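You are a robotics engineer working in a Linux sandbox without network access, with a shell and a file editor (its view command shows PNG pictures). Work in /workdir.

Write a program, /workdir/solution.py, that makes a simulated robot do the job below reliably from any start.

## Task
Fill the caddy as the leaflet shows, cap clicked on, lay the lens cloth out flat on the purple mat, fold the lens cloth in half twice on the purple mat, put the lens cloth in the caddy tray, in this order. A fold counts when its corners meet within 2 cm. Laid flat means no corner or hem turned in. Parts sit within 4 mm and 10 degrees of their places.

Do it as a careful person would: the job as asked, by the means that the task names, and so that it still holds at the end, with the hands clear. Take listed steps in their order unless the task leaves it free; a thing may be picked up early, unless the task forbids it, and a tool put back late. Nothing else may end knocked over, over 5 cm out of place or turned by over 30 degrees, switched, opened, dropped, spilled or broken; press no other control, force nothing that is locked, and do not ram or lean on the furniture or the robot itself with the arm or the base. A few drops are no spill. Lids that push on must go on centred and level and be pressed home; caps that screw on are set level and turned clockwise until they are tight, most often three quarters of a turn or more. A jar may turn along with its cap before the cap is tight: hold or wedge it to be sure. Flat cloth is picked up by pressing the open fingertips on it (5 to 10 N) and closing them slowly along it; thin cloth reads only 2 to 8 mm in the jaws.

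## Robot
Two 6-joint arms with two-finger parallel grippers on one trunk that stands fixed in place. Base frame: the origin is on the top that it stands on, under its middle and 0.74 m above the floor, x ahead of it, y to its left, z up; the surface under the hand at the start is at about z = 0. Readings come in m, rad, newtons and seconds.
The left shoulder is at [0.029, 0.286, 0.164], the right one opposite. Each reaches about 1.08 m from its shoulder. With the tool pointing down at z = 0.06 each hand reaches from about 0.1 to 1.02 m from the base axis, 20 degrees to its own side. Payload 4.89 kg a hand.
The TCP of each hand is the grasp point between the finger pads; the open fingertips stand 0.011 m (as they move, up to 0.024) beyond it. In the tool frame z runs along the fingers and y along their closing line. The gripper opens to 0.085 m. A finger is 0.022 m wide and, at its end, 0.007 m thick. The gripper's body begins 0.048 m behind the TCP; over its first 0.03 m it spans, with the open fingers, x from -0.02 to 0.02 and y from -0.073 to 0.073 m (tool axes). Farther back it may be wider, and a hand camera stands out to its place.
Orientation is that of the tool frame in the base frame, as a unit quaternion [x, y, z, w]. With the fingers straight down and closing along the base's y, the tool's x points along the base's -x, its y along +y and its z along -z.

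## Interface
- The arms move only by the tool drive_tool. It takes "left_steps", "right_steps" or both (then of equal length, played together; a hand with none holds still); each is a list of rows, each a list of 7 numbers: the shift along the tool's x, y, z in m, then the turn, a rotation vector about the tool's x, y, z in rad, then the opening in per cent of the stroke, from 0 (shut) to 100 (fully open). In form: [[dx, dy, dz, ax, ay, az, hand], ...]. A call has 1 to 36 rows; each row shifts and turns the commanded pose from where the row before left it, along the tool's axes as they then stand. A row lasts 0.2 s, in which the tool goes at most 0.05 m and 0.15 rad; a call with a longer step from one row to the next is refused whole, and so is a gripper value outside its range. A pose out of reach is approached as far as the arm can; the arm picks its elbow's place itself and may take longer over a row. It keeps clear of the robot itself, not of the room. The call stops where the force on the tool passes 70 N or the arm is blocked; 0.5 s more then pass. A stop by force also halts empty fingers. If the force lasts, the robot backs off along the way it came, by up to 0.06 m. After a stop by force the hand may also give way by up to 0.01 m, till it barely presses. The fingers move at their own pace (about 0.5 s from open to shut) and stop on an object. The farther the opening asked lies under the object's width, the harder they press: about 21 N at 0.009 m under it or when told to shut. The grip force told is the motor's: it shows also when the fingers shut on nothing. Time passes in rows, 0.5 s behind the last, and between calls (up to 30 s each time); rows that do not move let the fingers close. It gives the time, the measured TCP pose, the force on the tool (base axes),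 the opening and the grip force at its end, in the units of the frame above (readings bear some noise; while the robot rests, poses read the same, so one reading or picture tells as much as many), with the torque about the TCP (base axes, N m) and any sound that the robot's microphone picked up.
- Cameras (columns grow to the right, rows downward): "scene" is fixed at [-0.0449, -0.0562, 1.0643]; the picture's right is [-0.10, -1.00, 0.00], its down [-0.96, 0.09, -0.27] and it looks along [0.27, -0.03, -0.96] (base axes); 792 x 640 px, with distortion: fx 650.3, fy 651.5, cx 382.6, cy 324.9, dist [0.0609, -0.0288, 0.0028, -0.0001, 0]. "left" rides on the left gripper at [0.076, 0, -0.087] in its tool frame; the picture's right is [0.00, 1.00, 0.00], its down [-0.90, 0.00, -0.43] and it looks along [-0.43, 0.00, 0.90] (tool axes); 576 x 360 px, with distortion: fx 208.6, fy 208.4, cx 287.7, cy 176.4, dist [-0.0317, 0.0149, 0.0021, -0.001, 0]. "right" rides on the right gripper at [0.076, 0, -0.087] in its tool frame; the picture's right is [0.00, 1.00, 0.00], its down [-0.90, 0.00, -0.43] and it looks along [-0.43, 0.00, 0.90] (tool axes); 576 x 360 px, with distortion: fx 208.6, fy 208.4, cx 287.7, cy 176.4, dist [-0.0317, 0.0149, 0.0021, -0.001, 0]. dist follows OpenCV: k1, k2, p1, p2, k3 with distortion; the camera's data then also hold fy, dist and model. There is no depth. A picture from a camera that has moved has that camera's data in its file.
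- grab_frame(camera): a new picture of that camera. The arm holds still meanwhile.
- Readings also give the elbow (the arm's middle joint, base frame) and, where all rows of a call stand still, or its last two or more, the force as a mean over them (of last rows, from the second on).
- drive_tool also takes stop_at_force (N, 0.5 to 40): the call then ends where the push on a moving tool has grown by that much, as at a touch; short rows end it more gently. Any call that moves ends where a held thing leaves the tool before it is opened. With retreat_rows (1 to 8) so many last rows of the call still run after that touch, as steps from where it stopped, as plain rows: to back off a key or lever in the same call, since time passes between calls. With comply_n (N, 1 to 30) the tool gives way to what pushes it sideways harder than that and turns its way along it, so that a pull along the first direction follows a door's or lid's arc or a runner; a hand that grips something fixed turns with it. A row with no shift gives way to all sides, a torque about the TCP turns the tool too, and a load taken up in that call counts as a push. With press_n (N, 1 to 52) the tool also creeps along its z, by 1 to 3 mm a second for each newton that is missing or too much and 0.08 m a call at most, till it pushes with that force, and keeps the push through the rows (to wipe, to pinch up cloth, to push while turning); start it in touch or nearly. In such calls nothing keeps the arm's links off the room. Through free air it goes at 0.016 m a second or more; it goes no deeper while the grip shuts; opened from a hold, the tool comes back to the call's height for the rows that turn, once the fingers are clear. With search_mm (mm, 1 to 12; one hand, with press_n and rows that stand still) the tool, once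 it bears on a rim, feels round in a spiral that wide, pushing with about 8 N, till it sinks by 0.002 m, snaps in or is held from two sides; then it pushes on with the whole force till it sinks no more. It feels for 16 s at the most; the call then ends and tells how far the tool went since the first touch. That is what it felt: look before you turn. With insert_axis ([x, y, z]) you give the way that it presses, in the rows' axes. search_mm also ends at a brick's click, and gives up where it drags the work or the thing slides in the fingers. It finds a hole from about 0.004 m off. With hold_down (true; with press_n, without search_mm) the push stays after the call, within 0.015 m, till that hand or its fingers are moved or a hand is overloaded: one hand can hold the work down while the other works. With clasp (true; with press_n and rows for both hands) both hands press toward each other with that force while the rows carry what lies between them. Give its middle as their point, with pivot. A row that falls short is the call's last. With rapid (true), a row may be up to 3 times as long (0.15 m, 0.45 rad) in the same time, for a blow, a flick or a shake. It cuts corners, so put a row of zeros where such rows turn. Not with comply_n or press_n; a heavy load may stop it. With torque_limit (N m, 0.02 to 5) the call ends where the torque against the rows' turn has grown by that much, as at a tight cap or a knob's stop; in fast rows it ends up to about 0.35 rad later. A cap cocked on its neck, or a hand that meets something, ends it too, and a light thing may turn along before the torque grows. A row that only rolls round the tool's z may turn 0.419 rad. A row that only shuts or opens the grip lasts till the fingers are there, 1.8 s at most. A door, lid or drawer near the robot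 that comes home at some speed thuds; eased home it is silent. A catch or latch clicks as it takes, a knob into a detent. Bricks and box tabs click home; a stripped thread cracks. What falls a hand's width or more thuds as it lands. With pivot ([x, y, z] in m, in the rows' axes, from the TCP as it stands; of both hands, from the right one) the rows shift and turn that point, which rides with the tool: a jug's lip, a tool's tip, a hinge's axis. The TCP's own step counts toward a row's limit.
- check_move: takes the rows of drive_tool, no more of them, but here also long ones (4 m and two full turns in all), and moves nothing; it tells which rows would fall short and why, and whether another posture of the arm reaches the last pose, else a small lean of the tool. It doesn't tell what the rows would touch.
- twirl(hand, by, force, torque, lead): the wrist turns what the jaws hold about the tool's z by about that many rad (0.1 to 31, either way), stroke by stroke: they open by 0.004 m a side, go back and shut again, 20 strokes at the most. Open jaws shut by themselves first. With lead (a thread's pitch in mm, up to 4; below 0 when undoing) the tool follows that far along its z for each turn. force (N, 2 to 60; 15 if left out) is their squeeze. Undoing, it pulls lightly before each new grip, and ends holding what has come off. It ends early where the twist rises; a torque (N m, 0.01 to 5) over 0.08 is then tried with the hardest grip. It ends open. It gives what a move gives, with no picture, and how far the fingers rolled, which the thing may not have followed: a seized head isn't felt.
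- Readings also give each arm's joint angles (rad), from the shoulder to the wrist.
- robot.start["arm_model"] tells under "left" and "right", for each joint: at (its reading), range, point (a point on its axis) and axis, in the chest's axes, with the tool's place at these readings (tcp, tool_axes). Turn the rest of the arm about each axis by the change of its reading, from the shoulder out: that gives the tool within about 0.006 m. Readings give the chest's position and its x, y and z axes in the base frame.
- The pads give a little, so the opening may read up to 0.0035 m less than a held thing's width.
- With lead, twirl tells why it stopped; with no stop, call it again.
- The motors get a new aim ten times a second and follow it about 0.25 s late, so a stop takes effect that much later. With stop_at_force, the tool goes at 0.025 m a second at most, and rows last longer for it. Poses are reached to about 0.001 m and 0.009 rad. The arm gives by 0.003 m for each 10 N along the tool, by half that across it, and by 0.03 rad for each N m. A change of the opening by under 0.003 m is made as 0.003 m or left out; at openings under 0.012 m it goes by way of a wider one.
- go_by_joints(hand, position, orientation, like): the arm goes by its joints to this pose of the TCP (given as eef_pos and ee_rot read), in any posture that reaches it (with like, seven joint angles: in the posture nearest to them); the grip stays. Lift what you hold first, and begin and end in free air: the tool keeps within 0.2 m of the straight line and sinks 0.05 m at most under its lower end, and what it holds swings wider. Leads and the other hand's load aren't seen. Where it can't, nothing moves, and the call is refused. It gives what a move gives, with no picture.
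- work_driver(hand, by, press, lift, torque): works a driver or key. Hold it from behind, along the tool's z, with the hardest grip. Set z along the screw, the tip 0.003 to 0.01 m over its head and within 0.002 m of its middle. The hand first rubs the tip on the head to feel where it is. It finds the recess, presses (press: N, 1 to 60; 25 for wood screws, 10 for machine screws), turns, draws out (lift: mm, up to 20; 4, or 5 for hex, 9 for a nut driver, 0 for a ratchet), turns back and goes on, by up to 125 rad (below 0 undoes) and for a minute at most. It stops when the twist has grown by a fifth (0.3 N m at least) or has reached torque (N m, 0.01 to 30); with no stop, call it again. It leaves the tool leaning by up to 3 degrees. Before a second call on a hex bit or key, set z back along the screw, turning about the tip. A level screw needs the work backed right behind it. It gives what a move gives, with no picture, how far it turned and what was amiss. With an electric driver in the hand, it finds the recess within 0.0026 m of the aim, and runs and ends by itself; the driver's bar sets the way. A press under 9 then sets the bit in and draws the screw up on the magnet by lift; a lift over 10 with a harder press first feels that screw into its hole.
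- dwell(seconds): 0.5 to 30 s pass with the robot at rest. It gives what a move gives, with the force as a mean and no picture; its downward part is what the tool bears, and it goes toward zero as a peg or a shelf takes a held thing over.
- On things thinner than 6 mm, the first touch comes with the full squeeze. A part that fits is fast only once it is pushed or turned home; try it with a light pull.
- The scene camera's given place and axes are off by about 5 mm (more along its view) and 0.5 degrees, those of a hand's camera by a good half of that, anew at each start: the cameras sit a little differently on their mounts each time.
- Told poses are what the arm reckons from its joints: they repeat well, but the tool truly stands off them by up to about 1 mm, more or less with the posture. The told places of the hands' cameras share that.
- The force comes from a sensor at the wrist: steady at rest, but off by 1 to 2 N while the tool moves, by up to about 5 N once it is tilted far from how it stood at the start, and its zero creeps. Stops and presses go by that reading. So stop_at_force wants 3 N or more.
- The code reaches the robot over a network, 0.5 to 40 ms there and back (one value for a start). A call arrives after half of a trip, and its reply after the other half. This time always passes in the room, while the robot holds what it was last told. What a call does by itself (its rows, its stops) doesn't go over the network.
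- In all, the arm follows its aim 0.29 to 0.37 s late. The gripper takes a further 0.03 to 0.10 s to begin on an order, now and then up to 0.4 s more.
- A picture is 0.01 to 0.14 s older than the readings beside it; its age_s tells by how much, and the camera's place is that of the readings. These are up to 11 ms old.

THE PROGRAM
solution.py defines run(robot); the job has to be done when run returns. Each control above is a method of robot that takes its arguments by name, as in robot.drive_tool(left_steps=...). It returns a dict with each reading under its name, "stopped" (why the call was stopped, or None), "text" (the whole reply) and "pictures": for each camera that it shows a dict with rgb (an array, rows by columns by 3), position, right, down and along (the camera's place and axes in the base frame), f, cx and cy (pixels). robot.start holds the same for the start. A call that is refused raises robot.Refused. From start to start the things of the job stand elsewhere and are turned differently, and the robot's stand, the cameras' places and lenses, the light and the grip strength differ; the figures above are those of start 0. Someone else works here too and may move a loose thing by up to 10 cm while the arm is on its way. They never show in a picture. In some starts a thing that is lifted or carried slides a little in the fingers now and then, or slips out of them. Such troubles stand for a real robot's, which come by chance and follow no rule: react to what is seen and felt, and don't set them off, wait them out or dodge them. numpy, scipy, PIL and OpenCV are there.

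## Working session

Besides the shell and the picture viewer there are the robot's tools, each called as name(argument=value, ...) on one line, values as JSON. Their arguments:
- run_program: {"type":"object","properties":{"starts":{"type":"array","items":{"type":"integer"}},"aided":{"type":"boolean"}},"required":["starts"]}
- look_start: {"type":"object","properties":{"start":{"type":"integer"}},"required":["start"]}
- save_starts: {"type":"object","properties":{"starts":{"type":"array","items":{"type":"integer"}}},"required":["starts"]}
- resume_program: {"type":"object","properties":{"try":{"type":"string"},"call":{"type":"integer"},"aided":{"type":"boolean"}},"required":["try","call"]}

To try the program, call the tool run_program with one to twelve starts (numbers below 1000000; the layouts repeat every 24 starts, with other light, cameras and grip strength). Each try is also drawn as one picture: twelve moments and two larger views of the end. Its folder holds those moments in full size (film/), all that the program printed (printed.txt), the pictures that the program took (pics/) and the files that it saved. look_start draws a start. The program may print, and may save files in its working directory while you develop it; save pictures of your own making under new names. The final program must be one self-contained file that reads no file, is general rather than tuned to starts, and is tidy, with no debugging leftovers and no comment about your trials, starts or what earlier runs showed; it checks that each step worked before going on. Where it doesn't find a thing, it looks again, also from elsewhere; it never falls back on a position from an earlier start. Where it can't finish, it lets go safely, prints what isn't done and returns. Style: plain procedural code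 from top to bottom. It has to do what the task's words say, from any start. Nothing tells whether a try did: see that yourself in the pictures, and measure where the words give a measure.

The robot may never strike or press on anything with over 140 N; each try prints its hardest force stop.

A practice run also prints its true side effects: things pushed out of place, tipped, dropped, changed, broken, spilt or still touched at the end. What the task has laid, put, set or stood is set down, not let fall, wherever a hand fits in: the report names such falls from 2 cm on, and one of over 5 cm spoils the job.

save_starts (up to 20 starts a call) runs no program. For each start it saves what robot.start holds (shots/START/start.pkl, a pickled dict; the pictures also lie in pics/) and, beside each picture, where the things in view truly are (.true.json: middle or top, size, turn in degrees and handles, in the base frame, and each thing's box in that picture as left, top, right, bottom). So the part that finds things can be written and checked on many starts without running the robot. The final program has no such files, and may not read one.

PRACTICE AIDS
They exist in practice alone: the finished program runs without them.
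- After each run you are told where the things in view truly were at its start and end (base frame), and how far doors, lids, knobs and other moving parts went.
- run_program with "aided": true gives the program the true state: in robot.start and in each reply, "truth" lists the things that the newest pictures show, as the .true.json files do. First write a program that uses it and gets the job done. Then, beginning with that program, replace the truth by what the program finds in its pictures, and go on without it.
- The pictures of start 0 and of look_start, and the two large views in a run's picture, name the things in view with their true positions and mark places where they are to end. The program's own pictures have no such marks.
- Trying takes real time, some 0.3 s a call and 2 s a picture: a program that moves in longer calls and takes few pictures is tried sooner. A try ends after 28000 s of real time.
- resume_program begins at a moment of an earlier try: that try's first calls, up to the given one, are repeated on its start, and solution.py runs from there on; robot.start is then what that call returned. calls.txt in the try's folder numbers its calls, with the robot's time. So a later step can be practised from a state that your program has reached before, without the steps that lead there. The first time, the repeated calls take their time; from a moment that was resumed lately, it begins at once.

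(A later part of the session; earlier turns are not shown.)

```bash
cd /workdir; cat src/motion.py src/cam.py src/see.py
```

```text
from itertools import product

import cv2
import numpy as np
from scipy import ndimage
from scipy.optimize import least_squares
from scipy.spatial.transform import Rotation

HANDS = ("left", "right")
OTHER = {"left": "right", "right": "left"}
SIDE = {"left": 1.0, "right": -1.0}
STROKE = 0.085
ARM_OFFSET = 0.134      # the tool stands this far beside the plane of the arm
ARM_GAP = 0.09          # the middles of the two wrists' links need this much room
ROLL_RANGE = 2.98
DOWN = np.diag([-1.0, 1.0, -1.0])

S = {}                  # the robot, its last readings and what is known of the room


class Trouble(Exception):
    """A step could not be done."""


# ---------------------------------------------------------------- geometry

def unit(v):
    v = np.asarray(v, float)
    return v / max(np.linalg.norm(v), 1e-12)


def wrap(a):
    return (a + np.pi) % (2 * np.pi) - np.pi


def way(angle):
    return np.array([np.cos(angle), np.sin(angle)])


def angle_of(v):
    return float(np.arctan2(v[1], v[0]))


def across(v):
    return np.array([-v[1], v[0]])


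def at(xy, z):
    return np.array([xy[0], xy[1], z], float)


def dist(a, b):
    return float(np.linalg.norm(np.asarray(a, float) - np.asarray(b, float)))


def pose(p, heading, lean=(0.0, 0.0)):
    """A tool pose: place, the way the hand camera faces, and the way the fingers lean (rad)."""
    return np.array([p[0], p[1], p[2], heading, lean[0], lean[1]], float)


def axes_of(q):
    tilt = Rotation.from_rotvec([q[5], -q[4], 0.0])
    return (tilt * Rotation.from_rotvec([0.0, 0.0, q[3]])).as_matrix() @ DOWN


def arm_bearing(hand, p):
    d = np.asarray(p[:2]) - S["base"][hand]
    return angle_of(d) + SIDE[hand] * np.arcsin(min(1.0, ARM_OFFSET / np.linalg.norm(d)))


def unwound(hand, q):
    """The same pose, its heading within the half turn either side of the arm's bearing."""
    q = np.array(q, float)
    bearing = arm_bearing(hand, q[:3] - 0.242 * axes_of(q)[:, 2])
    q[3] = bearing + wrap(q[3] - bearing)
    return q


def roll_of(hand, q):
    return wrap(q[3] - arm_bearing(hand, q[:3] - 0.242 * axes_of(q)[:, 2]))


def wrist_points(hand, q):
    """Points along the hand and the links of its wrist."""
    along = axes_of(q)[:, 2]
    centre = q[:3] - 0.242 * along
    normal = at(across(way(arm_bearing(hand, centre))), 0.0)
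    knuckle = centre + 0.1 * unit(np.cross(normal, along))
    chain = [q[:3] - 0.06 * along, centre, knuckle, knuckle + 0.127 * SIDE[hand] * normal]
    return np.vstack([np.linspace(a, b, 8) for a, b in zip(chain, chain[1:])])


def wrist_gap(goals):
    left, right = (wrist_points(h, goals[h]) for h in HANDS)
    return np.linalg.norm(left[:, None] - right, axis=-1).min()


# ---------------------------------------------------------------- readings and moves

def note(reply):
    S["last"] = {**S.get("last", {}), **reply}
    S["snapped"] = S.get("snapped", False) or "snap" in reply["text"].partition("heard:")[2]
    return reply


def tool_frame(hand):
    r = S["last"]
    return np.array(r[hand + "_eef_pos"]), Rotation.from_quat(r[hand + "_ee_rot"]).as_matrix()


def here(hand):
    p, m = tool_frame(hand)
    z = m[:, 2]
    lean = unit(z[:2]) * np.arccos(np.clip(-z[2], -1, 1))
    level = Rotation.from_rotvec([-lean[1], lean[0], 0.0]).as_matrix() @ m
    return unwound(hand, pose(p, angle_of(-level[:, 0]), lean))


def width(hand):
    return S["last"][hand + "_gripper_width"]


def force(hand):
    return np.array(S["last"][hand + "_force"], float)


def rows_between(hand, poses, openings):
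    p, m = tool_frame(hand)
    rows = []
    for q, opening in zip(poses, openings):
        n = axes_of(q)
        turn = Rotation.from_matrix(m.T @ n).as_rotvec()
        grip = float(np.clip(100 * opening / STROKE, 0, 100))
        rows.append([float(v) for v in (*(m.T @ (q[:3] - p)), *turn, grip)])
        p, m = q[:3], n
    return rows


def leg_rows(a, b, step):
    turn = np.hypot(b[3] - a[3], dist(a[4:], b[4:]))
    return max(1, int(np.ceil(max(dist(a[:3], b[:3]) / step, turn / min(0.14, step * 6)))))


def drive(routes, step=0.045, grip=None, hold=0, **options):
    """Lead the hands along their lists of poses, leg by leg together, and then stand for some rows."""
    tracks = {h: [here(h)] for h in routes}
    for leg in zip(*routes.values()):
        goals = {h: unwound(h, q) for h, q in zip(routes, leg)}
        n = max(leg_rows(tracks[h][-1], goals[h], step) for h in routes)
        for h in routes:
            tracks[h] += list(np.linspace(tracks[h][-1], goals[h], n + 1)[1:])
    tracks = {h: t[1:] + [t[-1]] * hold for h, t in tracks.items()}
    for h in routes:
        if grip is not None:
            S["grip"][h] = grip[h] if isinstance(grip, dict) else grip
    total = len(next(iter(tracks.values())))
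    reply = None
    for i in range(0, total, 36):
        steps = {h + "_steps": rows_between(h, t[i:i + 36], [S["grip"][h]] * 36) for h, t in tracks.items()}
        reply = note(S["robot"].drive_tool(**steps, **options))
        if reply["stopped"]:
            break
    return reply


def go(hand, *poses, **options):
    return drive({hand: list(poses)}, **options)


def still(hands, openings, **options):
    """Rows that stand still while the fingers follow the openings."""
    steps = {}
    for h in hands:
        own = openings[h] if isinstance(openings, dict) else openings
        steps[h + "_steps"] = [[0.0] * 6 + [float(np.clip(100 * o / STROKE, 0, 100))] for o in own]
        S["grip"][h] = own[-1]
    return note(S["robot"].drive_tool(**steps, **options))


def shifted(hand, d):
    q = here(hand)
    q[:3] += d
    return q


def at_height(q, z):
    q = np.array(q, float)
    q[2] = z
    return q


def shortfall(routes):
    """What the robot says against these routes, or an empty text."""
    steps = {}
    for h, poses in routes.items():
        track = [here(h)]
        for q in poses:
            track += list(np.linspace(track[-1], unwound(h, q), 1 + min(3, 36 // len(poses)))[1:])
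        steps[h + "_steps"] = rows_between(h, track[1:], [S["grip"][h]] * 36)
    text = S["robot"].check_move(**steps)["text"]
    return text if "fall short" in text else ""


def begin(robot):
    S.clear()
    S["robot"] = robot
    note(robot.start)
    S["base"] = {h: np.array([0.06, 0.42 * SIDE[h]]) for h in HANDS}
    S["mount"] = {h: np.zeros(6) for h in HANDS}
    S["gain"], S["parts"], S["feet"], S["done"], S["missed"] = {}, {}, {}, [], []
    S["grip"] = {h: STROKE if width(h) > 0.08 else (0.0 if width(h) < 0.012 else width(h)) for h in HANDS}


def detour(hand, a, b):
    """Poses from a to b that pass in front of the pole and round the arm's own base."""
    a, b = unwound(hand, a), unwound(hand, b)
    for middle, radius in ((S["base"][hand], 0.3), (np.zeros(2), 0.12)):
        run = b[:2] - a[:2]
        t = (middle - a[:2]) @ run / max(run @ run, 1e-9)
        if 0.1 < t < 0.9 and dist(a[:2] + t * run, middle) < radius - 0.01 and np.linalg.norm(run) > 0.1:
            bearings = [angle_of(q[:2] - middle) for q in (a, b)]
            via = (a + b) / 2
            via[:2] = middle + way(np.mean(bearings)) * np.clip(np.mean([dist(q[:2], middle) for q in (a, b)]), radius + 0.04, 0.42)
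            via[3] += wrap((roll_of(hand, a) + roll_of(hand, b)) / 2 - roll_of(hand, via))
            return detour(hand, a, via) + detour(hand, via, b)
    return [b]


def route_to(hand, goal, height):
    """Up to the height, across, and down to the goal."""
    start = here(hand)
    first, last = at_height(start, max(start[2], height)), at_height(goal, max(goal[2], height))
    if dist(start[:2], goal[:2]) < 0.01:
        return [last, goal] if abs(wrap(start[3] - goal[3])) > 0.1 else [goal]
    return [first] * bool(first[2] > start[2] + 0.01) + detour(hand, first, last) + [goal] * bool(last[2] > goal[2])


def travel(hand, goal, height=0.15, **options):
    return go(hand, *route_to(hand, goal, height), **options)


def park(hand):
    """Swing the arm out to its own side, as far as there is room, to leave the table to the other one."""
    goal = pose([-0.1, 0.92 * SIDE[hand], 0.42], 2.1 * SIDE[hand])
    if "mat" not in S or SIDE[hand] * (goal[1] - S["mat"][1]) > 1.05:
        goal = pose([0.48, 0.45 * SIDE[hand], 0.42], 0.2 * SIDE[hand])
    if dist(here(hand)[:3], goal[:3]) > 0.02:
        travel(hand, goal, 0.3, step=0.049)


def in_reach(hand, xy):
    base = S["base"][hand]
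    run = np.asarray(xy[:2]) - base
    past_pole = np.clip(-base @ run / (run @ run), 0, 1)
    return (0.29 < np.linalg.norm(run) < 0.87 and dist(xy[:2], S["base"][OTHER[hand]]) > 0.15
            and np.linalg.norm(base + past_pole * run) > 0.045)



# ---------------------------------------------------------------- cameras

def lens(pic):
    k = np.array([[pic["f"], 0, pic["cx"]], [0, pic.get("fy", pic["f"]), pic["cy"]], [0, 0, 1.0]])
    return k, np.asarray(pic.get("dist", np.zeros(5)), float)


def camera_axes(pic):
    return np.array([pic["right"], pic["down"], pic["along"]], float)


def project(pic, points):
    """Pixels of points in the base frame; far outside the picture for what the camera cannot see."""
    k, (k1, k2, p1, p2, k3) = lens(pic)
    c = (np.asarray(points, float) - pic["position"]) @ camera_axes(pic).T
    depth = np.maximum(c[..., 2], 1e-6)
    x, y = c[..., 0] / depth, c[..., 1] / depth
    r2 = np.minimum(x * x + y * y, 4.0)
    radial = 1 + r2 * (k1 + r2 * (k2 + r2 * k3))
    u = k[0, 0] * (x * radial + 2 * p1 * x * y + p2 * (r2 + 2 * x * x)) + k[0, 2]
    v = k[1, 1] * (y * radial + p1 * (r2 + 2 * y * y) + 2 * p2 * x * y) + k[1, 2]
    return np.where((r2 < 4.0)[..., None], np.stack([u, v], -1), -1e4)


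def rays(pic, pixels):
    k, d = lens(pic)
    pixels = np.asarray(pixels, float).reshape(-1, 1, 2)
    n = cv2.undistortPoints(pixels, k, d).reshape(-1, 2) if len(pixels) else np.zeros((0, 2))
    return np.c_[n, np.ones(len(n))] @ camera_axes(pic)


def sample(image, pixels, outside=0.0):
    uv = np.asarray(pixels, np.float32)
    return cv2.remap(image, uv[..., 0], uv[..., 1], cv2.INTER_LINEAR, borderValue=(outside,) * 4)


def plan_grid(middle, half, cell):
    xs = np.arange(-half[0], half[0], cell) + middle[0]
    ys = np.arange(-half[1], half[1], cell) + middle[1]
    return np.stack(np.meshgrid(xs, ys, indexing="ij"), -1)


def from_above(pic, image, grid, z):
    """The image as it falls on the level z, at the places of the grid."""
    return sample(image, project(pic, np.dstack([grid, np.full(grid.shape[:2], z)])))

def remounted(pic, mount):
    """The picture with its camera's place and axes corrected by a shift and a turn in the camera's axes."""
    axes = camera_axes(pic)
    right, down, along = Rotation.from_rotvec(mount[3:]).as_matrix().T @ axes
    return {**pic, "position": np.asarray(pic["position"]) + mount[:3] @ axes,
            "right": right, "down": down, "along": along}


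def in_sight(pixels):
    """Which pixels of a hand camera lie in the picture and beside the open fingers."""
    u, v = np.abs(pixels[..., 0] - 288), pixels[..., 1]
    limit = np.where(u < 50, 280, 194 + 0.5 * np.maximum(0, u - 100))
    return (u < 284) & (v > 3) & (v < limit)


# ---------------------------------------------------------------- colours

def channels(pic, blur=0.8):
    return cv2.split(cv2.GaussianBlur(pic["rgb"] * pic.get("gain", np.ones(3, np.float32)), (0, 0), blur) + 4)


def grey_gain(pic):
    """The gain of each channel that makes the bare table grey."""
    c = pic["rgb"][:200].reshape(-1, 3).astype(np.float32) + 1
    pale = (c.max(1) < 1.5 * c.min(1)) & (c[:, 1] > 0.97 * np.sqrt(c[:, 0] * c[:, 2])) & (c[:, 1] > 70)
    return np.median(c[pale, 1:2] / c[pale], axis=0) if pale.any() else np.ones(3, np.float32)


def purple(pic):
    r, g, b = channels(pic)
    return ((g < 0.9 * np.sqrt(r * b)) & (b > 1.05 * r) & (r > 0.88 * g) & (g > 35)).astype(np.float32)


def teal(pic):
    r, g, b = channels(pic)
    return ((r < 0.75 * g) & (b > 0.9 * g) & (b < 1.3 * g) & (g > 30)).astype(np.float32)


def yellow(pic):
    r, g, b = channels(pic)
    return ((b < 0.48 * np.minimum(r, 1.15 * g)) & (g > 35) & (g > 0.76 * r)).astype(np.float32)


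def green(pic):
    r, g, b = channels(pic, 0.6)
    return np.clip((g / np.maximum(r, b) - 1.06) / 0.2, 0, 1) * (g > 30)


def blue(pic):
    """Blue, but for the blend that shows where the caddy meets the mat."""
    r, g, b = channels(pic, 0.6)
    blend = ndimage.maximum_filter(purple(pic), 5) * ndimage.maximum_filter(teal(pic), 5) * (b < 2 * r)
    return np.clip((b / r - 1.16) / 0.4, 0, 1) * (g > r + 0.12 * (b - r)) * (g < r + 0.65 * (b - r)) * (b > 30) * (1 - blend)


def largest(mask):
    labels, count = ndimage.label(mask)
    return labels == 1 + np.argmax(np.bincount(labels.ravel())[1:]) if count else mask


def outline_of(mask, grid):
    contours = cv2.findContours(mask.astype(np.uint8), cv2.RETR_EXTERNAL, cv2.CHAIN_APPROX_NONE)[0]
    c = max(contours, key=len)[:, 0]
    return grid[c[:, 1], c[:, 0]]


# ---------------------------------------------------------------- fitting edges

def placed(place, points):
    """Points given in a thing's own axes, in the base frame; place is x, y and turn."""
    u = way(place[2])
    points = np.asarray(points, float)
    return place[:2] + points[..., :1] * u + points[..., 1:2] * across(u)


def within(place, size, points, margin=0.0):
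    """Whether the points lie inside the rectangle at this place, by at least the margin."""
    own = placed(np.array([0, 0, -place[2]]), np.asarray(points) - place[:2])
    return np.all(np.abs(own) < np.asarray(size) / 2 - margin, axis=-1)


def box_edge(middle, size, margin, gap):
    """Points on a rectangle's sides, with their outward normals."""
    points, normals = [], []
    for axis in (0, 1):
        run = np.arange(margin - size[1 - axis] / 2, size[1 - axis] / 2 - margin + 1e-9, gap)
        for sign in (-1, 1):
            n = np.eye(2)[axis] * sign
            points.append(middle + n * size[axis] / 2 + run[:, None] * np.eye(2)[1 - axis])
            normals.append(np.tile(n, (len(run), 1)))
    return np.vstack(points), np.vstack(normals)


def ring_edge(middle, diameter):
    normals = way(np.linspace(0, 2 * np.pi, 24, endpoint=False)).T
    return middle + normals * diameter / 2, normals


def edge_pixels(pic, image, points, normals, z, reach):
    """Where the image falls most steeply along each normal, and whether that is a clear edge."""
    steps = np.linspace(-reach, reach, 41)
    line = points[:, None] + steps[:, None] * normals[:, None]
    level = np.broadcast_to(np.reshape(z, (-1, 1)), line.shape[:2])
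    pixels = project(pic, np.dstack([line, level]))
    fall = -ndimage.gaussian_filter1d(sample(image, pixels), 1.5, axis=1, order=1, mode="nearest")
    peak = fall.max(1)
    weight = np.maximum(fall - 0.6 * peak[:, None], 0) * (np.abs(np.arange(41) - fall.argmax(1)[:, None]) < 8)
    offset = (weight @ steps) / np.maximum(weight.sum(1), 1e-9)
    seen = in_sight(pixels).all(1)
    clear = seen & (np.abs(offset) < 0.8 * reach) & (peak > 0.3 * np.percentile(np.append(peak[seen], 0), 75))
    return project(pic, np.c_[points + offset[:, None] * normals, level[:, 0]]), clear


def edge_misses(pic, pixels, points, normals, z):
    """How far, in pixels, the seen edge lies from the model's."""
    r = rays(pic, pixels)
    depth = (z - pic["position"][2]) / r[:, 2]
    hits = pic["position"][:2] + r[:, :2] * depth[:, None]
    return ((hits - points) * normals).sum(1) * pic["f"] / depth
```

```bash
cd /workdir; cat src/cloth.py
```

```text
# ---------------------------------------------------------------- seeing the cloth

SIDE_SEEN = 0.266       # between neighbouring corners of the flat cloth's outline, which rounds them a little
DIAGONAL_SEEN = 0.376
FLAT_AREA = 0.0725
STEP = 0.002            # spacing of the points of an outline


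def cloth_outline(pic, z=0.004):
    """The cloth's outline in plan, anticlockwise and evenly spaced, or None."""
    grid = plan_grid(on_mat(-0.08, 0.0), (0.42, 0.5), 0.001)
    mask = largest(from_above(pic, cv2.GaussianBlur(yellow(pic), (0, 0), 0.7), grid, z) > 0.5)
    if mask.sum() < 2000:
        return None
    line = ndimage.gaussian_filter1d(outline_of(mask, grid), 1.5, axis=0, mode="wrap")
    line = line if area_of(line) > 0 else line[::-1]
    run = np.append(0, np.cumsum(np.linalg.norm(np.diff(line, axis=0, append=line[:1]), axis=1)))
    even = np.arange(0, run[-1], STEP)
    return np.stack([np.interp(even, run[:-1], line[:, k], period=run[-1]) for k in (0, 1)], -1)


def area_of(line):
    following = np.roll(line, -1, 0)
    return float(np.sum(line[:, 0] * following[:, 1] - line[:, 1] * following[:, 0]) / 2)


def tips_of(line):
    """The outline's convex corners: their indices and inner angles."""
    back, ahead = (np.roll(line, k * 15, 0) - np.roll(line, k * 3, 0) for k in (1, -1))
    angle = (np.arctan2(back[:, 1], back[:, 0]) - np.arctan2(ahead[:, 1], ahead[:, 0])) % (2 * np.pi)
    a, b = np.roll(line, 10, 0) - line, np.roll(line, -10, 0) - line
    sharp = (np.arctan2(a[:, 1], a[:, 0]) - np.arctan2(b[:, 1], b[:, 0])) % (2 * np.pi)
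    peaks = np.flatnonzero((sharp == ndimage.minimum_filter1d(sharp, 21, mode="wrap")) & (sharp < 2.6))
    return {i: angle[i] for i in peaks}


def corners_of(line):
    """The corners of a box-like outline: near right, far right, far left, near left."""
    turn = wrap(4 * np.radians(cv2.minAreaRect(line.astype(np.float32))[2])) / 4
    return np.array([line[np.argmax(line @ way(turn + k))] for k in np.radians([-135, -45, 45, 135])])


def inside(line, points):
    contour = line.astype(np.float32)
    return np.array([cv2.pointPolygonTest(contour, (float(x), float(y)), False) > 0 for x, y in points])


def crossing(line, a, b):
    """Where the straight line from a to b meets the outline at its two ends."""
    u = unit(b - a)
    s = (line[np.abs((line - a) @ across(u)) < 0.015] - a) @ u
    return [a + u * np.median(s[half]) for half in (s < np.mean(s), s >= np.mean(s))]


def spans_of(line, corners, shares):
    """The outline's widths from the side between the first two corners to the opposite one, at these shares of its length."""
    first, second, third, fourth = corners
    return [dist(*crossing(line, first + t * (second - first), fourth + t * (third - fourth))) for t in shares]


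def stand_by(hand):
    return pose([*on_mat(0.08, 0.38 * SIDE[hand]), 0.3], -1.57 if hand == "left" else 0.0)


def raised(hand, z):
    return at_height(here(hand), max(z, here(hand)[2]))


def view_from(stand):
    """A picture by the right hand, the left one standing by; arms that hinder each other part sideways first."""
    for _ in range(3):
        drive({"left": [raised("left", 0.16), stand_by("left"), stand_by("left")],
               "right": [raised("right", 0.16), at_height(stand, max(0.16, stand[2])), stand]}, grip=STROKE)
        if dist(here("right")[:3], stand[:3]) < 0.02:
            break
        for h in HANDS:
            q = here(h)
            go(h, pose(q[:3] + at(0.03 * unit(q[:2] - here(OTHER[h])[:2]) + [0.0, 0.05 * SIDE[h]], 0.02), q[3]))
    return look("right")


def view_cloth():
    """The cloth's outline as seen from above the mat."""
    S["tag"] = "view_cloth"
    S["above"] = view_from(pose([*on_mat(-0.01, 0.0), 0.36], 0.0))
    line = cloth_outline(S["above"])
    debug_view(line)
    return line


def find_heap():
    """The cloth's outline from close above it, wherever on the table it lies."""
    park("left")
    for dx, dy, z, heading in ((-0.1, 0.17, 0.25, 2.3), (0.0, 0.0, 0.36, 0.0), (0.1, 0.25, 0.36, 0.0), (0.1, -0.25, 0.36, 0.0)):
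        travel("right", pose([*on_mat(dx, dy), z], heading), 0.2, grip=STROKE)
        line = cloth_outline(look("right"), 0.012)
        if line is None:
            continue
        for heading in (2.6, 1.6, 0.0):
            above = pose([*(line.mean(0) + [0.06, -0.01] if heading else line.mean(0) + [0.03, 0.0]), 0.2], heading)
            if not shortfall({"right": route_to("right", above, 0.2)}):
                travel("right", above, 0.2)
                closer = cloth_outline(look("right"), 0.012)
                return line if closer is None else closer
        return line
    raise Trouble("the lens cloth was not found")


# ---------------------------------------------------------------- holding the cloth

TOUCH = 0.026           # height of the TCP when the shut fingertips touch the mat
PINCH = 0.04            # opening from which the fingers gather a ridge of cloth


def has_cloth(hand):
    return width(hand) > 0.0008


def clears(q, opening):
    """Whether the hand at this pose clears the caddy's rim and the parts."""
    fingers = placed(q[[0, 1, 3]], list(product((-0.015, 0.015), np.linspace(-1, 1, 9) * (opening / 2 + 0.016))))
    return hand_clearance(q, opening) > 0.006 and not np.any(within(S["caddy"], CADDY_SIZE, fingers) & ~over_tray(fingers))


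def has_room(q, opening):
    """Whether the hand at this pose is clear, with its camera over the mat."""
    return clears(q, opening) and over_mat(q[:2] - 0.1 * way(q[3]), -0.05)


def approach(goals):
    return {h: [raised(h, 0.14), at_height(q, 0.14), q] for h, q in goals.items()}


def come_over(goals, opening):
    drive({h: route[:2] for h, route in approach(goals).items()}, grip=opening)


def press_down(hands, newtons=6):
    """Let the fingertips sink till they bear on what is under them."""
    for _ in range(3):
        still(hands, {h: [S["grip"][h]] * 4 for h in hands}, press_n=newtons)
        if all(force(h)[2] > newtons / 2 for h in hands):
            return


def pinch(goals, opening=PINCH, tries=3):
    """Press the open fingertips on the cloth and shut them; a hand that stays empty tries again, wider."""
    for _ in range(tries):
        hands = list(goals)
        drive({h: [at_height(q, q[2] + 0.03), at_height(q, q[2] + 0.004)] for h, q in goals.items()}, grip=opening)
        press_down(hands)
        still(hands, [0.0] * 2, press_n=6)
        drive({h: [shifted(h, [0, 0, 0.02])] for h in hands}, hold=1)
        say("pinch")
        goals = {h: q for h, q in goals.items() if not has_cloth(h)}
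        if not goals:
            return True
        opening += 0.008
    return False


def release(hands):
    """Open the fingers and rise."""
    still(hands, [0.03] * 2)
    drive({h: [shifted(h, [0, 0, 0.008])] for h in hands})
    drive({h: [shifted(h, [0, 0, 0.03]), at_height(here(h), 0.14)] for h in hands}, grip=0.04)


def move_pair(*stands, **options):
    """Lead both hands through the stands; if the cloth leaves one of them, they still go on to the last."""
    reply = drive({h: [stand[h] for stand in stands] for h in HANDS}, **options)
    if "left the tool" in (reply["stopped"] or "") and "stop_at_force" not in options:
        reply = drive({h: [stands[-1][h]] for h in HANDS}, **options)
    return reply


def lift_off():
    move_pair({h: shifted(h, [0, 0, 0.008]) for h in HANDS}, {h: shifted(h, [0, 0, 0.05]) for h in HANDS})


def play(tracks, openings, **options):
    """Lead the hands through their poses, one to a row, while the fingers follow the openings."""
    S["grip"].update({h: openings[-1] for h in tracks})
    return note(S["robot"].drive_tool(**{h + "_steps": rows_between(h, t, openings) for h, t in tracks.items()}, **options))


def on_fingertip(point, heading, inward, lean, opening, offset):
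    """The pose, fingers leaning inward, that has this point at the fingertips, offset inward from their middle."""
    q = pose(point, heading, lean * inward)
    q[:3] -= offset * np.append(np.cos(lean) * inward, np.sin(lean)) + (0.024 - 1.5 * opening ** 2) * axes_of(q)[:, 2]
    return q


def on_outer_finger(point, heading, inward, lean, opening):
    return on_fingertip(point, heading, inward, lean, opening, -opening / 2 - 0.007)


def good_footing(line, xy, heading, opening):
    """Whether both fingertips come down on the cloth, and on one level: the mat's edge is a step."""
    marks = [placed(np.array([*xy, heading]), [[s, side * (opening / 2 + t)] for s in (-0.009, -0.003, 0.003, 0.009) for t in (0.0, 0.005)])
             for side in (-1, 1)]
    return (all(inside(line, mark).mean() >= 0.6 for mark in marks)
            and all(len({over_mat(mark, margin).any() for mark in marks}) == 1 for margin in (-0.003, 0.003)))


def beside_tip(line, tip, sense):
    """A pinch on the edge that leaves this tip in the given sense, as near to the tip as there is footing."""
    for run in range(14, 40, 2):
        a, b = (line[(tip + sense * k) % len(line)] for k in (run - 11, run + 13))
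        inward = sense * across(unit(b - a))
        for depth in (0.007, 0.012):
            spot = (a + b) / 2 + depth * inward
            if good_footing(line, spot, angle_of(inward), PINCH):
                return pose([*spot, TOUCH], angle_of(-inward))
    return None


def flipped(q, half_turns):
    return q + np.array([0, 0, 0, np.pi * half_turns, 0, 0])


# ---------------------------------------------------------------- laying the cloth flat

def draw_tail(pinches):
    """Take the cloth at the first of these pinches that the hand can reach, let it hang, and draw it out over the mat."""
    for q in pinches:
        if abs(roll_of("right", q)) < ROLL_RANGE - 0.1 and clears(q, PINCH) and not shortfall({"right": route_to("right", q, 0.14)}):
            break
    else:
        return False
    travel("right", at_height(q, 0.14), grip=PINCH)
    if not pinch({"right": q}, tries=2):
        S["missed"].append(q[:2])
        release(["right"])
        return False
    go("right", at_height(here("right"), 0.44))
    go("right", pose([*on_mat(0.0, 0.24), 0.44], 0.0), hold=2)
    go("right", pose([*on_mat(-0.03, -0.13), TOUCH + 0.008], 0.0), step=0.035)
    release(["right"])
    travel("left", stand_by("left"), 0.3)
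    S["trail"], S["missed"] = np.array([0.0, 1.0]), []
    return True


def draw_out():
    """Draw the heap out by a pinch beside one of its tips or, failing that, near its middle."""
    for _ in range(6):
        line = find_heap()
        pinches = [(angle, beside_tip(line, tip, sense)) for tip, angle in tips_of(line).items() for sense in (1, -1)]
        pinches += [(6.0, pose([*(line.mean(0) + 0.02 * way(heading)), TOUCH], heading)) for heading in np.arange(4) * np.pi / 4]
        options = [(angle - 8 * q[0] + 3 * missed_before(q[:2]), flipped(q, k)) for angle, q in pinches if q is not None for k in (0, 1)]
        if draw_tail(q for _, q in sorted(options, key=lambda option: option[0])):
            return
    raise Trouble("the lens cloth could not be picked up")


def unfold():
    """Open the folded cloth by drawing it out by the corner of its top layer alone."""
    line = view_cloth()
    park("left")
    if line is None or not draw_tail([pose([*(corners_of(line)[2] - [0.036, 0.046]), TOUCH + 0.004], 0.0)]):
        draw_out()


def edge_options(line):
    """Pairs of the outline's tips, best first: the more they look like the ends of one hem, the better."""
    tips, options = tips_of(line), []
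    for i, first in tips.items():
        for j, second in tips.items():
            length = dist(line[i], line[j])
            arc = np.roll(line, -i, 0)[:(j - i) % len(line) + 1]
            if not 0.17 < length < 0.31 or len(arc) * STEP > 1.6 * length:
                continue
            bulge = np.abs((arc - line[i]) @ across(unit(line[i] - line[j]))).max()
            behind = sorted((line @ S["trail"]).max() - line[[i, j]] @ S["trail"])
            options.append((abs(SIDE_SEEN - length) / 0.02 + bulge / 0.012 + (abs(first - 1.57) + abs(second - 1.57)) / 0.5
                            + behind[0] / 0.015 + behind[1] / 0.15, i, j))
    return sorted(options)


def plan_spread(line):
    """Pinches for both hands at the ends of an edge, and the sense in which to lay the cloth; or None."""
    plans = []
    for cost, i, j in edge_options(line)[:6]:
        ends = [beside_tip(line, i, 1), beside_tip(line, j, -1)]
        if any(q is None for q in ends) or dist(ends[0][:2], ends[1][:2]) < 0.14:
            continue
        for order, sense in ((ends, -1), (ends[::-1], 1)):
            turn = wrap(angle_of(order[0][:2] - order[1][:2]) - np.pi / 2)
            for flips in ((0, 0), (0, 1), (1, 0), (1, 1)):
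                goals = {h: flipped(q, k) for h, q, k in zip(HANDS, order, flips)}
                laid = {h: pose([*on_mat(0.12 * sense, 0.02 + 0.11 * SIDE[h]), TOUCH], q[3] - turn) for h, q in goals.items()}
                roll = max(max(abs(roll_of(h, q) - t * turn) for t in (0, 1)) for h, q in goals.items())
                if (abs(turn) < 1.9 and roll < ROLL_RANGE - 0.15 and wrist_gap(goals) > ARM_GAP
                        and all(clears(q, PINCH) for q in [*goals.values(), *laid.values()])):
                    plans.append((cost + 0.3 * (abs(turn) + sum(flips) + sense) + 3 * sum(missed_before(q[:2]) for q in ends)
                                  + sum(not has_room(q, PINCH) for q in [*goals.values(), *laid.values()]), goals, sense))
    for cost, goals, sense in sorted(plans, key=lambda plan: plan[0])[:16]:
        if not shortfall(approach(goals)):
            log("plan %.1f" % cost, sense)
            return goals, sense
    return None


def stroke_apart():
    """Open the fingers on the mat so that the outer ones stroke the held corners out flat."""
    press_down(HANDS, 3)
    openings = [0.012, 0.012, *np.linspace(0.016, 0.056, 11), *[0.056] * 4]
    strokes = [0.012, 0.013, *np.linspace(0.018, 0.062, 11), *np.linspace(0.065, 0.074, 4)]
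    tracks = {}
    for h in HANDS:
        q, inward = here(h), -SIDE[h] * way(S["mat"][2] + np.pi / 2)
        tracks[h] = [on_outer_finger(at(q[:2] - stroke * inward, q[2] - 0.024), q[3], inward, 0.0, opening)
                     for stroke, opening in zip(strokes, openings)]
    play(tracks, openings[:1] + openings[:-1], press_n=6)
    say("stroked")
    lift_off()


def spread(goals, sense):
    """Lift the cloth by the ends of an edge, draw it taut, and lay it down trailing over the mat."""
    come_over(goals, PINCH)
    if not pinch(goals):
        S["missed"] += [q[:2] for h, q in goals.items() if not has_cloth(h)]
        drive({h: [shifted(h, [0, 0, -0.015])] for h in HANDS})
        return release(HANDS)
    a, b = here("left")[:2], here("right")[:2]
    span, turn = dist(a, b), wrap(angle_of(a - b) - np.pi / 2)
    headings = {h: here(h)[3] - turn for h in HANDS}

    def stand(middle, z, span, turn=S["mat"][2]):
        return {h: pose([*(middle + SIDE[h] * span / 2 * way(np.pi / 2 + turn)), z], headings[h] + turn) for h in HANDS}

    start, over = on_mat(-0.16 * sense, 0.02), ((a + b) / 2 + on_mat(0.0, 0.02)) / 2
    move_pair(stand(over, 0.2, span, turn * 0.8), stand((over + start) / 2, 0.33, span - 0.005, turn * 0.4),
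              stand(start, 0.33, span - 0.01), hold=2)
    say("taut", move_pair(stand(start, 0.33, 0.4), step=0.004, stop_at_force=3.0))
    span = dist(here("left")[:2], here("right")[:2]) - 0.007 if all(has_cloth(h) for h in HANDS) else 0.2
    y = max(0.015, span / 2 - 0.11)
    end = on_mat(0.11 * sense, y)
    move_pair(stand(start, 0.33, span))
    move_pair(stand(start, 0.28, span), stand(on_mat(0.06 * sense, y), 0.075, span), stand(end, 0.055, span), step=0.025)
    move_pair(stand(end, 0.047, span), stand(end, TOUCH + 0.003, max(span - 0.02, 0.14)), step=0.008)
    stroke_apart()
    S["trail"], S["missed"] = np.array([-sense, 0.0]), []


def draw_along(goals, shifts, newtons, step):
    """Press the fingertips on the cloth and draw them along it; tells whether the arms reach."""
    ends = {h: q + np.pad(shifts[h], (0, 4)) for h, q in goals.items()}
    if (min(wrist_gap(goals), wrist_gap(ends)) < ARM_GAP or not all(clears(q, 0.03) for q in [*goals.values(), *ends.values()])
            or shortfall({h: route + [ends[h]] for h, route in approach(goals).items()})):
        return False
    come_over(goals, 0.03)
    move_pair({h: at_height(q, q[2] + 0.003) for h, q in goals.items()})
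    press_down(HANDS, newtons)
    move_pair({h: shifted(h, [*shifts[h], 0.0]) for h in HANDS}, step=step, press_n=newtons)
    lift_off()
    say("drawn")
    return True


def leaning_on(spot, heading, toward, lean):
    """The pose, fingers leaning toward that side, at which the lower corners of their tips touch the spot."""
    return pose([*(spot + (0.011 * np.cos(lean) - 0.023 * np.sin(lean)) * toward), TOUCH + 0.002], heading, lean * toward)


def slides_for(line, length, earlier):
    """Ways to slide the cloth along the mat, best first: the direction, the two leading corners and their shifts."""
    c, slides = corners_of(line), []
    for k, limit in enumerate((0.15, 0.157, 0.17, 0.157)):
        ahead = way(S["mat"][2] + (k - 1) * np.pi / 2)
        first, second = np.roll(c, -k, 0)[:2]
        middle = (first + second) / 2
        aside = (middle - on_mat(0.0, 0.01)) @ across(ahead)
        room = min(length, limit - (middle - S["mat"][:2]) @ ahead)
        middle = middle + room * ahead + (np.clip(aside, -0.018, 0.018) - aside) * across(ahead)
        shifts = [middle - 0.139 * across(ahead) - first, middle + 0.139 * across(ahead) - second]
        spans = spans_of(line, np.roll(c, -k, 0), (0.15, 0.5, 0.85))
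        if room > 0.012 and max(np.linalg.norm(shifts, axis=1)) < 0.13:
            repeats = sum(abs(ahead @ trail) for trail in earlier[-3:])
            slides.append((np.mean(spans) + min(spans) - 0.3 * room + 0.004 * repeats, ahead, [first, second], shifts))
    return [slide[1:] for slide in sorted(slides, key=lambda slide: slide[0])]


def smooth(line, earlier):
    """Slide the cloth by two corners while drawing them apart, which unrolls its hems and irons out its ridges."""
    length = 0.028 if area_of(line) > 0.945 * FLAT_AREA else 0.07
    for ahead, corners, shifts in slides_for(line, length, earlier):
        heading = angle_of(across(ahead))
        heading += np.pi * (way(heading) @ [1.0, -1.0] < 0)
        outward = [-across(ahead), across(ahead)]
        for lean, ends in product((0.25, 0.12, 0.0), ((0, 1), (1, 0))):
            goals = {h: leaning_on(corners[k] - 0.027 * ahead - 0.02 * outward[k], heading, outward[k], lean) for h, k in zip(HANDS, ends)}
            if goals["left"][1] > goals["right"][1] - 0.1 and draw_along(goals, {h: shifts[k] for h, k in zip(HANDS, ends)}, 5, 0.01):
                log("smooth", np.round(ahead), lean, ends, np.round(1000 * np.array(shifts)).ravel())
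                S["trail"] = -ahead
                return True
    return False


def lacks_of(c):
    """By how much each pair of corners lies closer together than on the flat cloth."""
    return [(DIAGONAL_SEEN if j == i + 2 else SIDE_SEEN) - dist(c[i], c[j]) for i in range(4) for j in range(i + 1, 4)]


def bluntness(line, corner):
    """How far the outline stays from the point where the two hems at this corner would meet."""
    i = np.argmin(np.linalg.norm(line - corner, axis=1))
    hems = [line[(i + sense * np.arange(9, 26)) % len(line)] for sense in (1, -1)]
    normals = [np.linalg.svd(hem - hem.mean(0))[2][1] for hem in hems]
    point = np.linalg.lstsq(normals, [n @ hem.mean(0) for n, hem in zip(normals, hems)], rcond=None)[0]
    return np.linalg.norm(line - point, axis=1).min()


def lies_flat(line):
    c = corners_of(line)
    return (area_of(line) > 0.99 * FLAT_AREA and max(lacks_of(c)) < 0.007 and over_mat(c).all()
            and max(bluntness(line, corner) for corner in c) < 0.01)


def far_corner_heights(line):
    """How high the tips of the two far corners stand, from their shift between the view from above and a slanting one."""
    S["tag"] = "far"
    pic = view_from(pose([*on_mat(-0.02, 0.02), 0.17], 0.0, (0.55, 0.0)))
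    slanted, c, heights = cloth_outline(pic), corners_of(line), []
    for k in (1, 2):
        tip = slanted[np.argmax(slanted @ (c[k] - c[k - 2]))]
        slants = [(c[k] - p["position"][:2]) / p["position"][2] for p in (S["above"], pic)]
        change = slants[1] - slants[0]
        heights.append(0.004 + (tip - c[k]) @ change / (change @ change))
    say("far"); log("HEIGHTS", np.round(1000 * np.array(heights), 1))
    return np.array(heights)


def gains(shortages):
    """Whether smoothing is still worth while, by the share of the area that was missing after each stroke."""
    return shortages[-1] < 0.26 and len(shortages) < 12 and (len(shortages) < 5 or shortages[-1] < max(0.03, 0.75 * shortages[-5]))


def lay_flat():
    """Spread and smooth the cloth till its outline is the whole square and its far corners lie down; gives that outline."""
    shortages, trails, idle, bearable = [], [], 0, 0.0115
    for _ in range(80):
        line = view_cloth()
        if line is None or over_mat(line).mean() < 0.4 or idle > 2:
            draw_out()
            shortages, trails, idle = [], [], 0
            continue
        debug_time()
        shortages.append(1.0 - area_of(line) / FLAT_AREA)
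        if lies_flat(line):
            heights = far_corner_heights(line)
            if heights.max() < bearable:
                return line
            bearable += 0.002
            S["trail"] = np.array([0.0, np.sign(heights[1] - heights[0])])      # take it up by the side with the curled corner
        elif gains(shortages) and smooth(line, trails):
            trails.append(S["trail"])
            continue
        plan = plan_spread(line)
        if plan:
            spread(*plan)
        shortages, trails, idle = [], [], 3 if not plan else idle + 1 if S["missed"] else 0
    raise Trouble("the lens cloth could not be laid flat")
```

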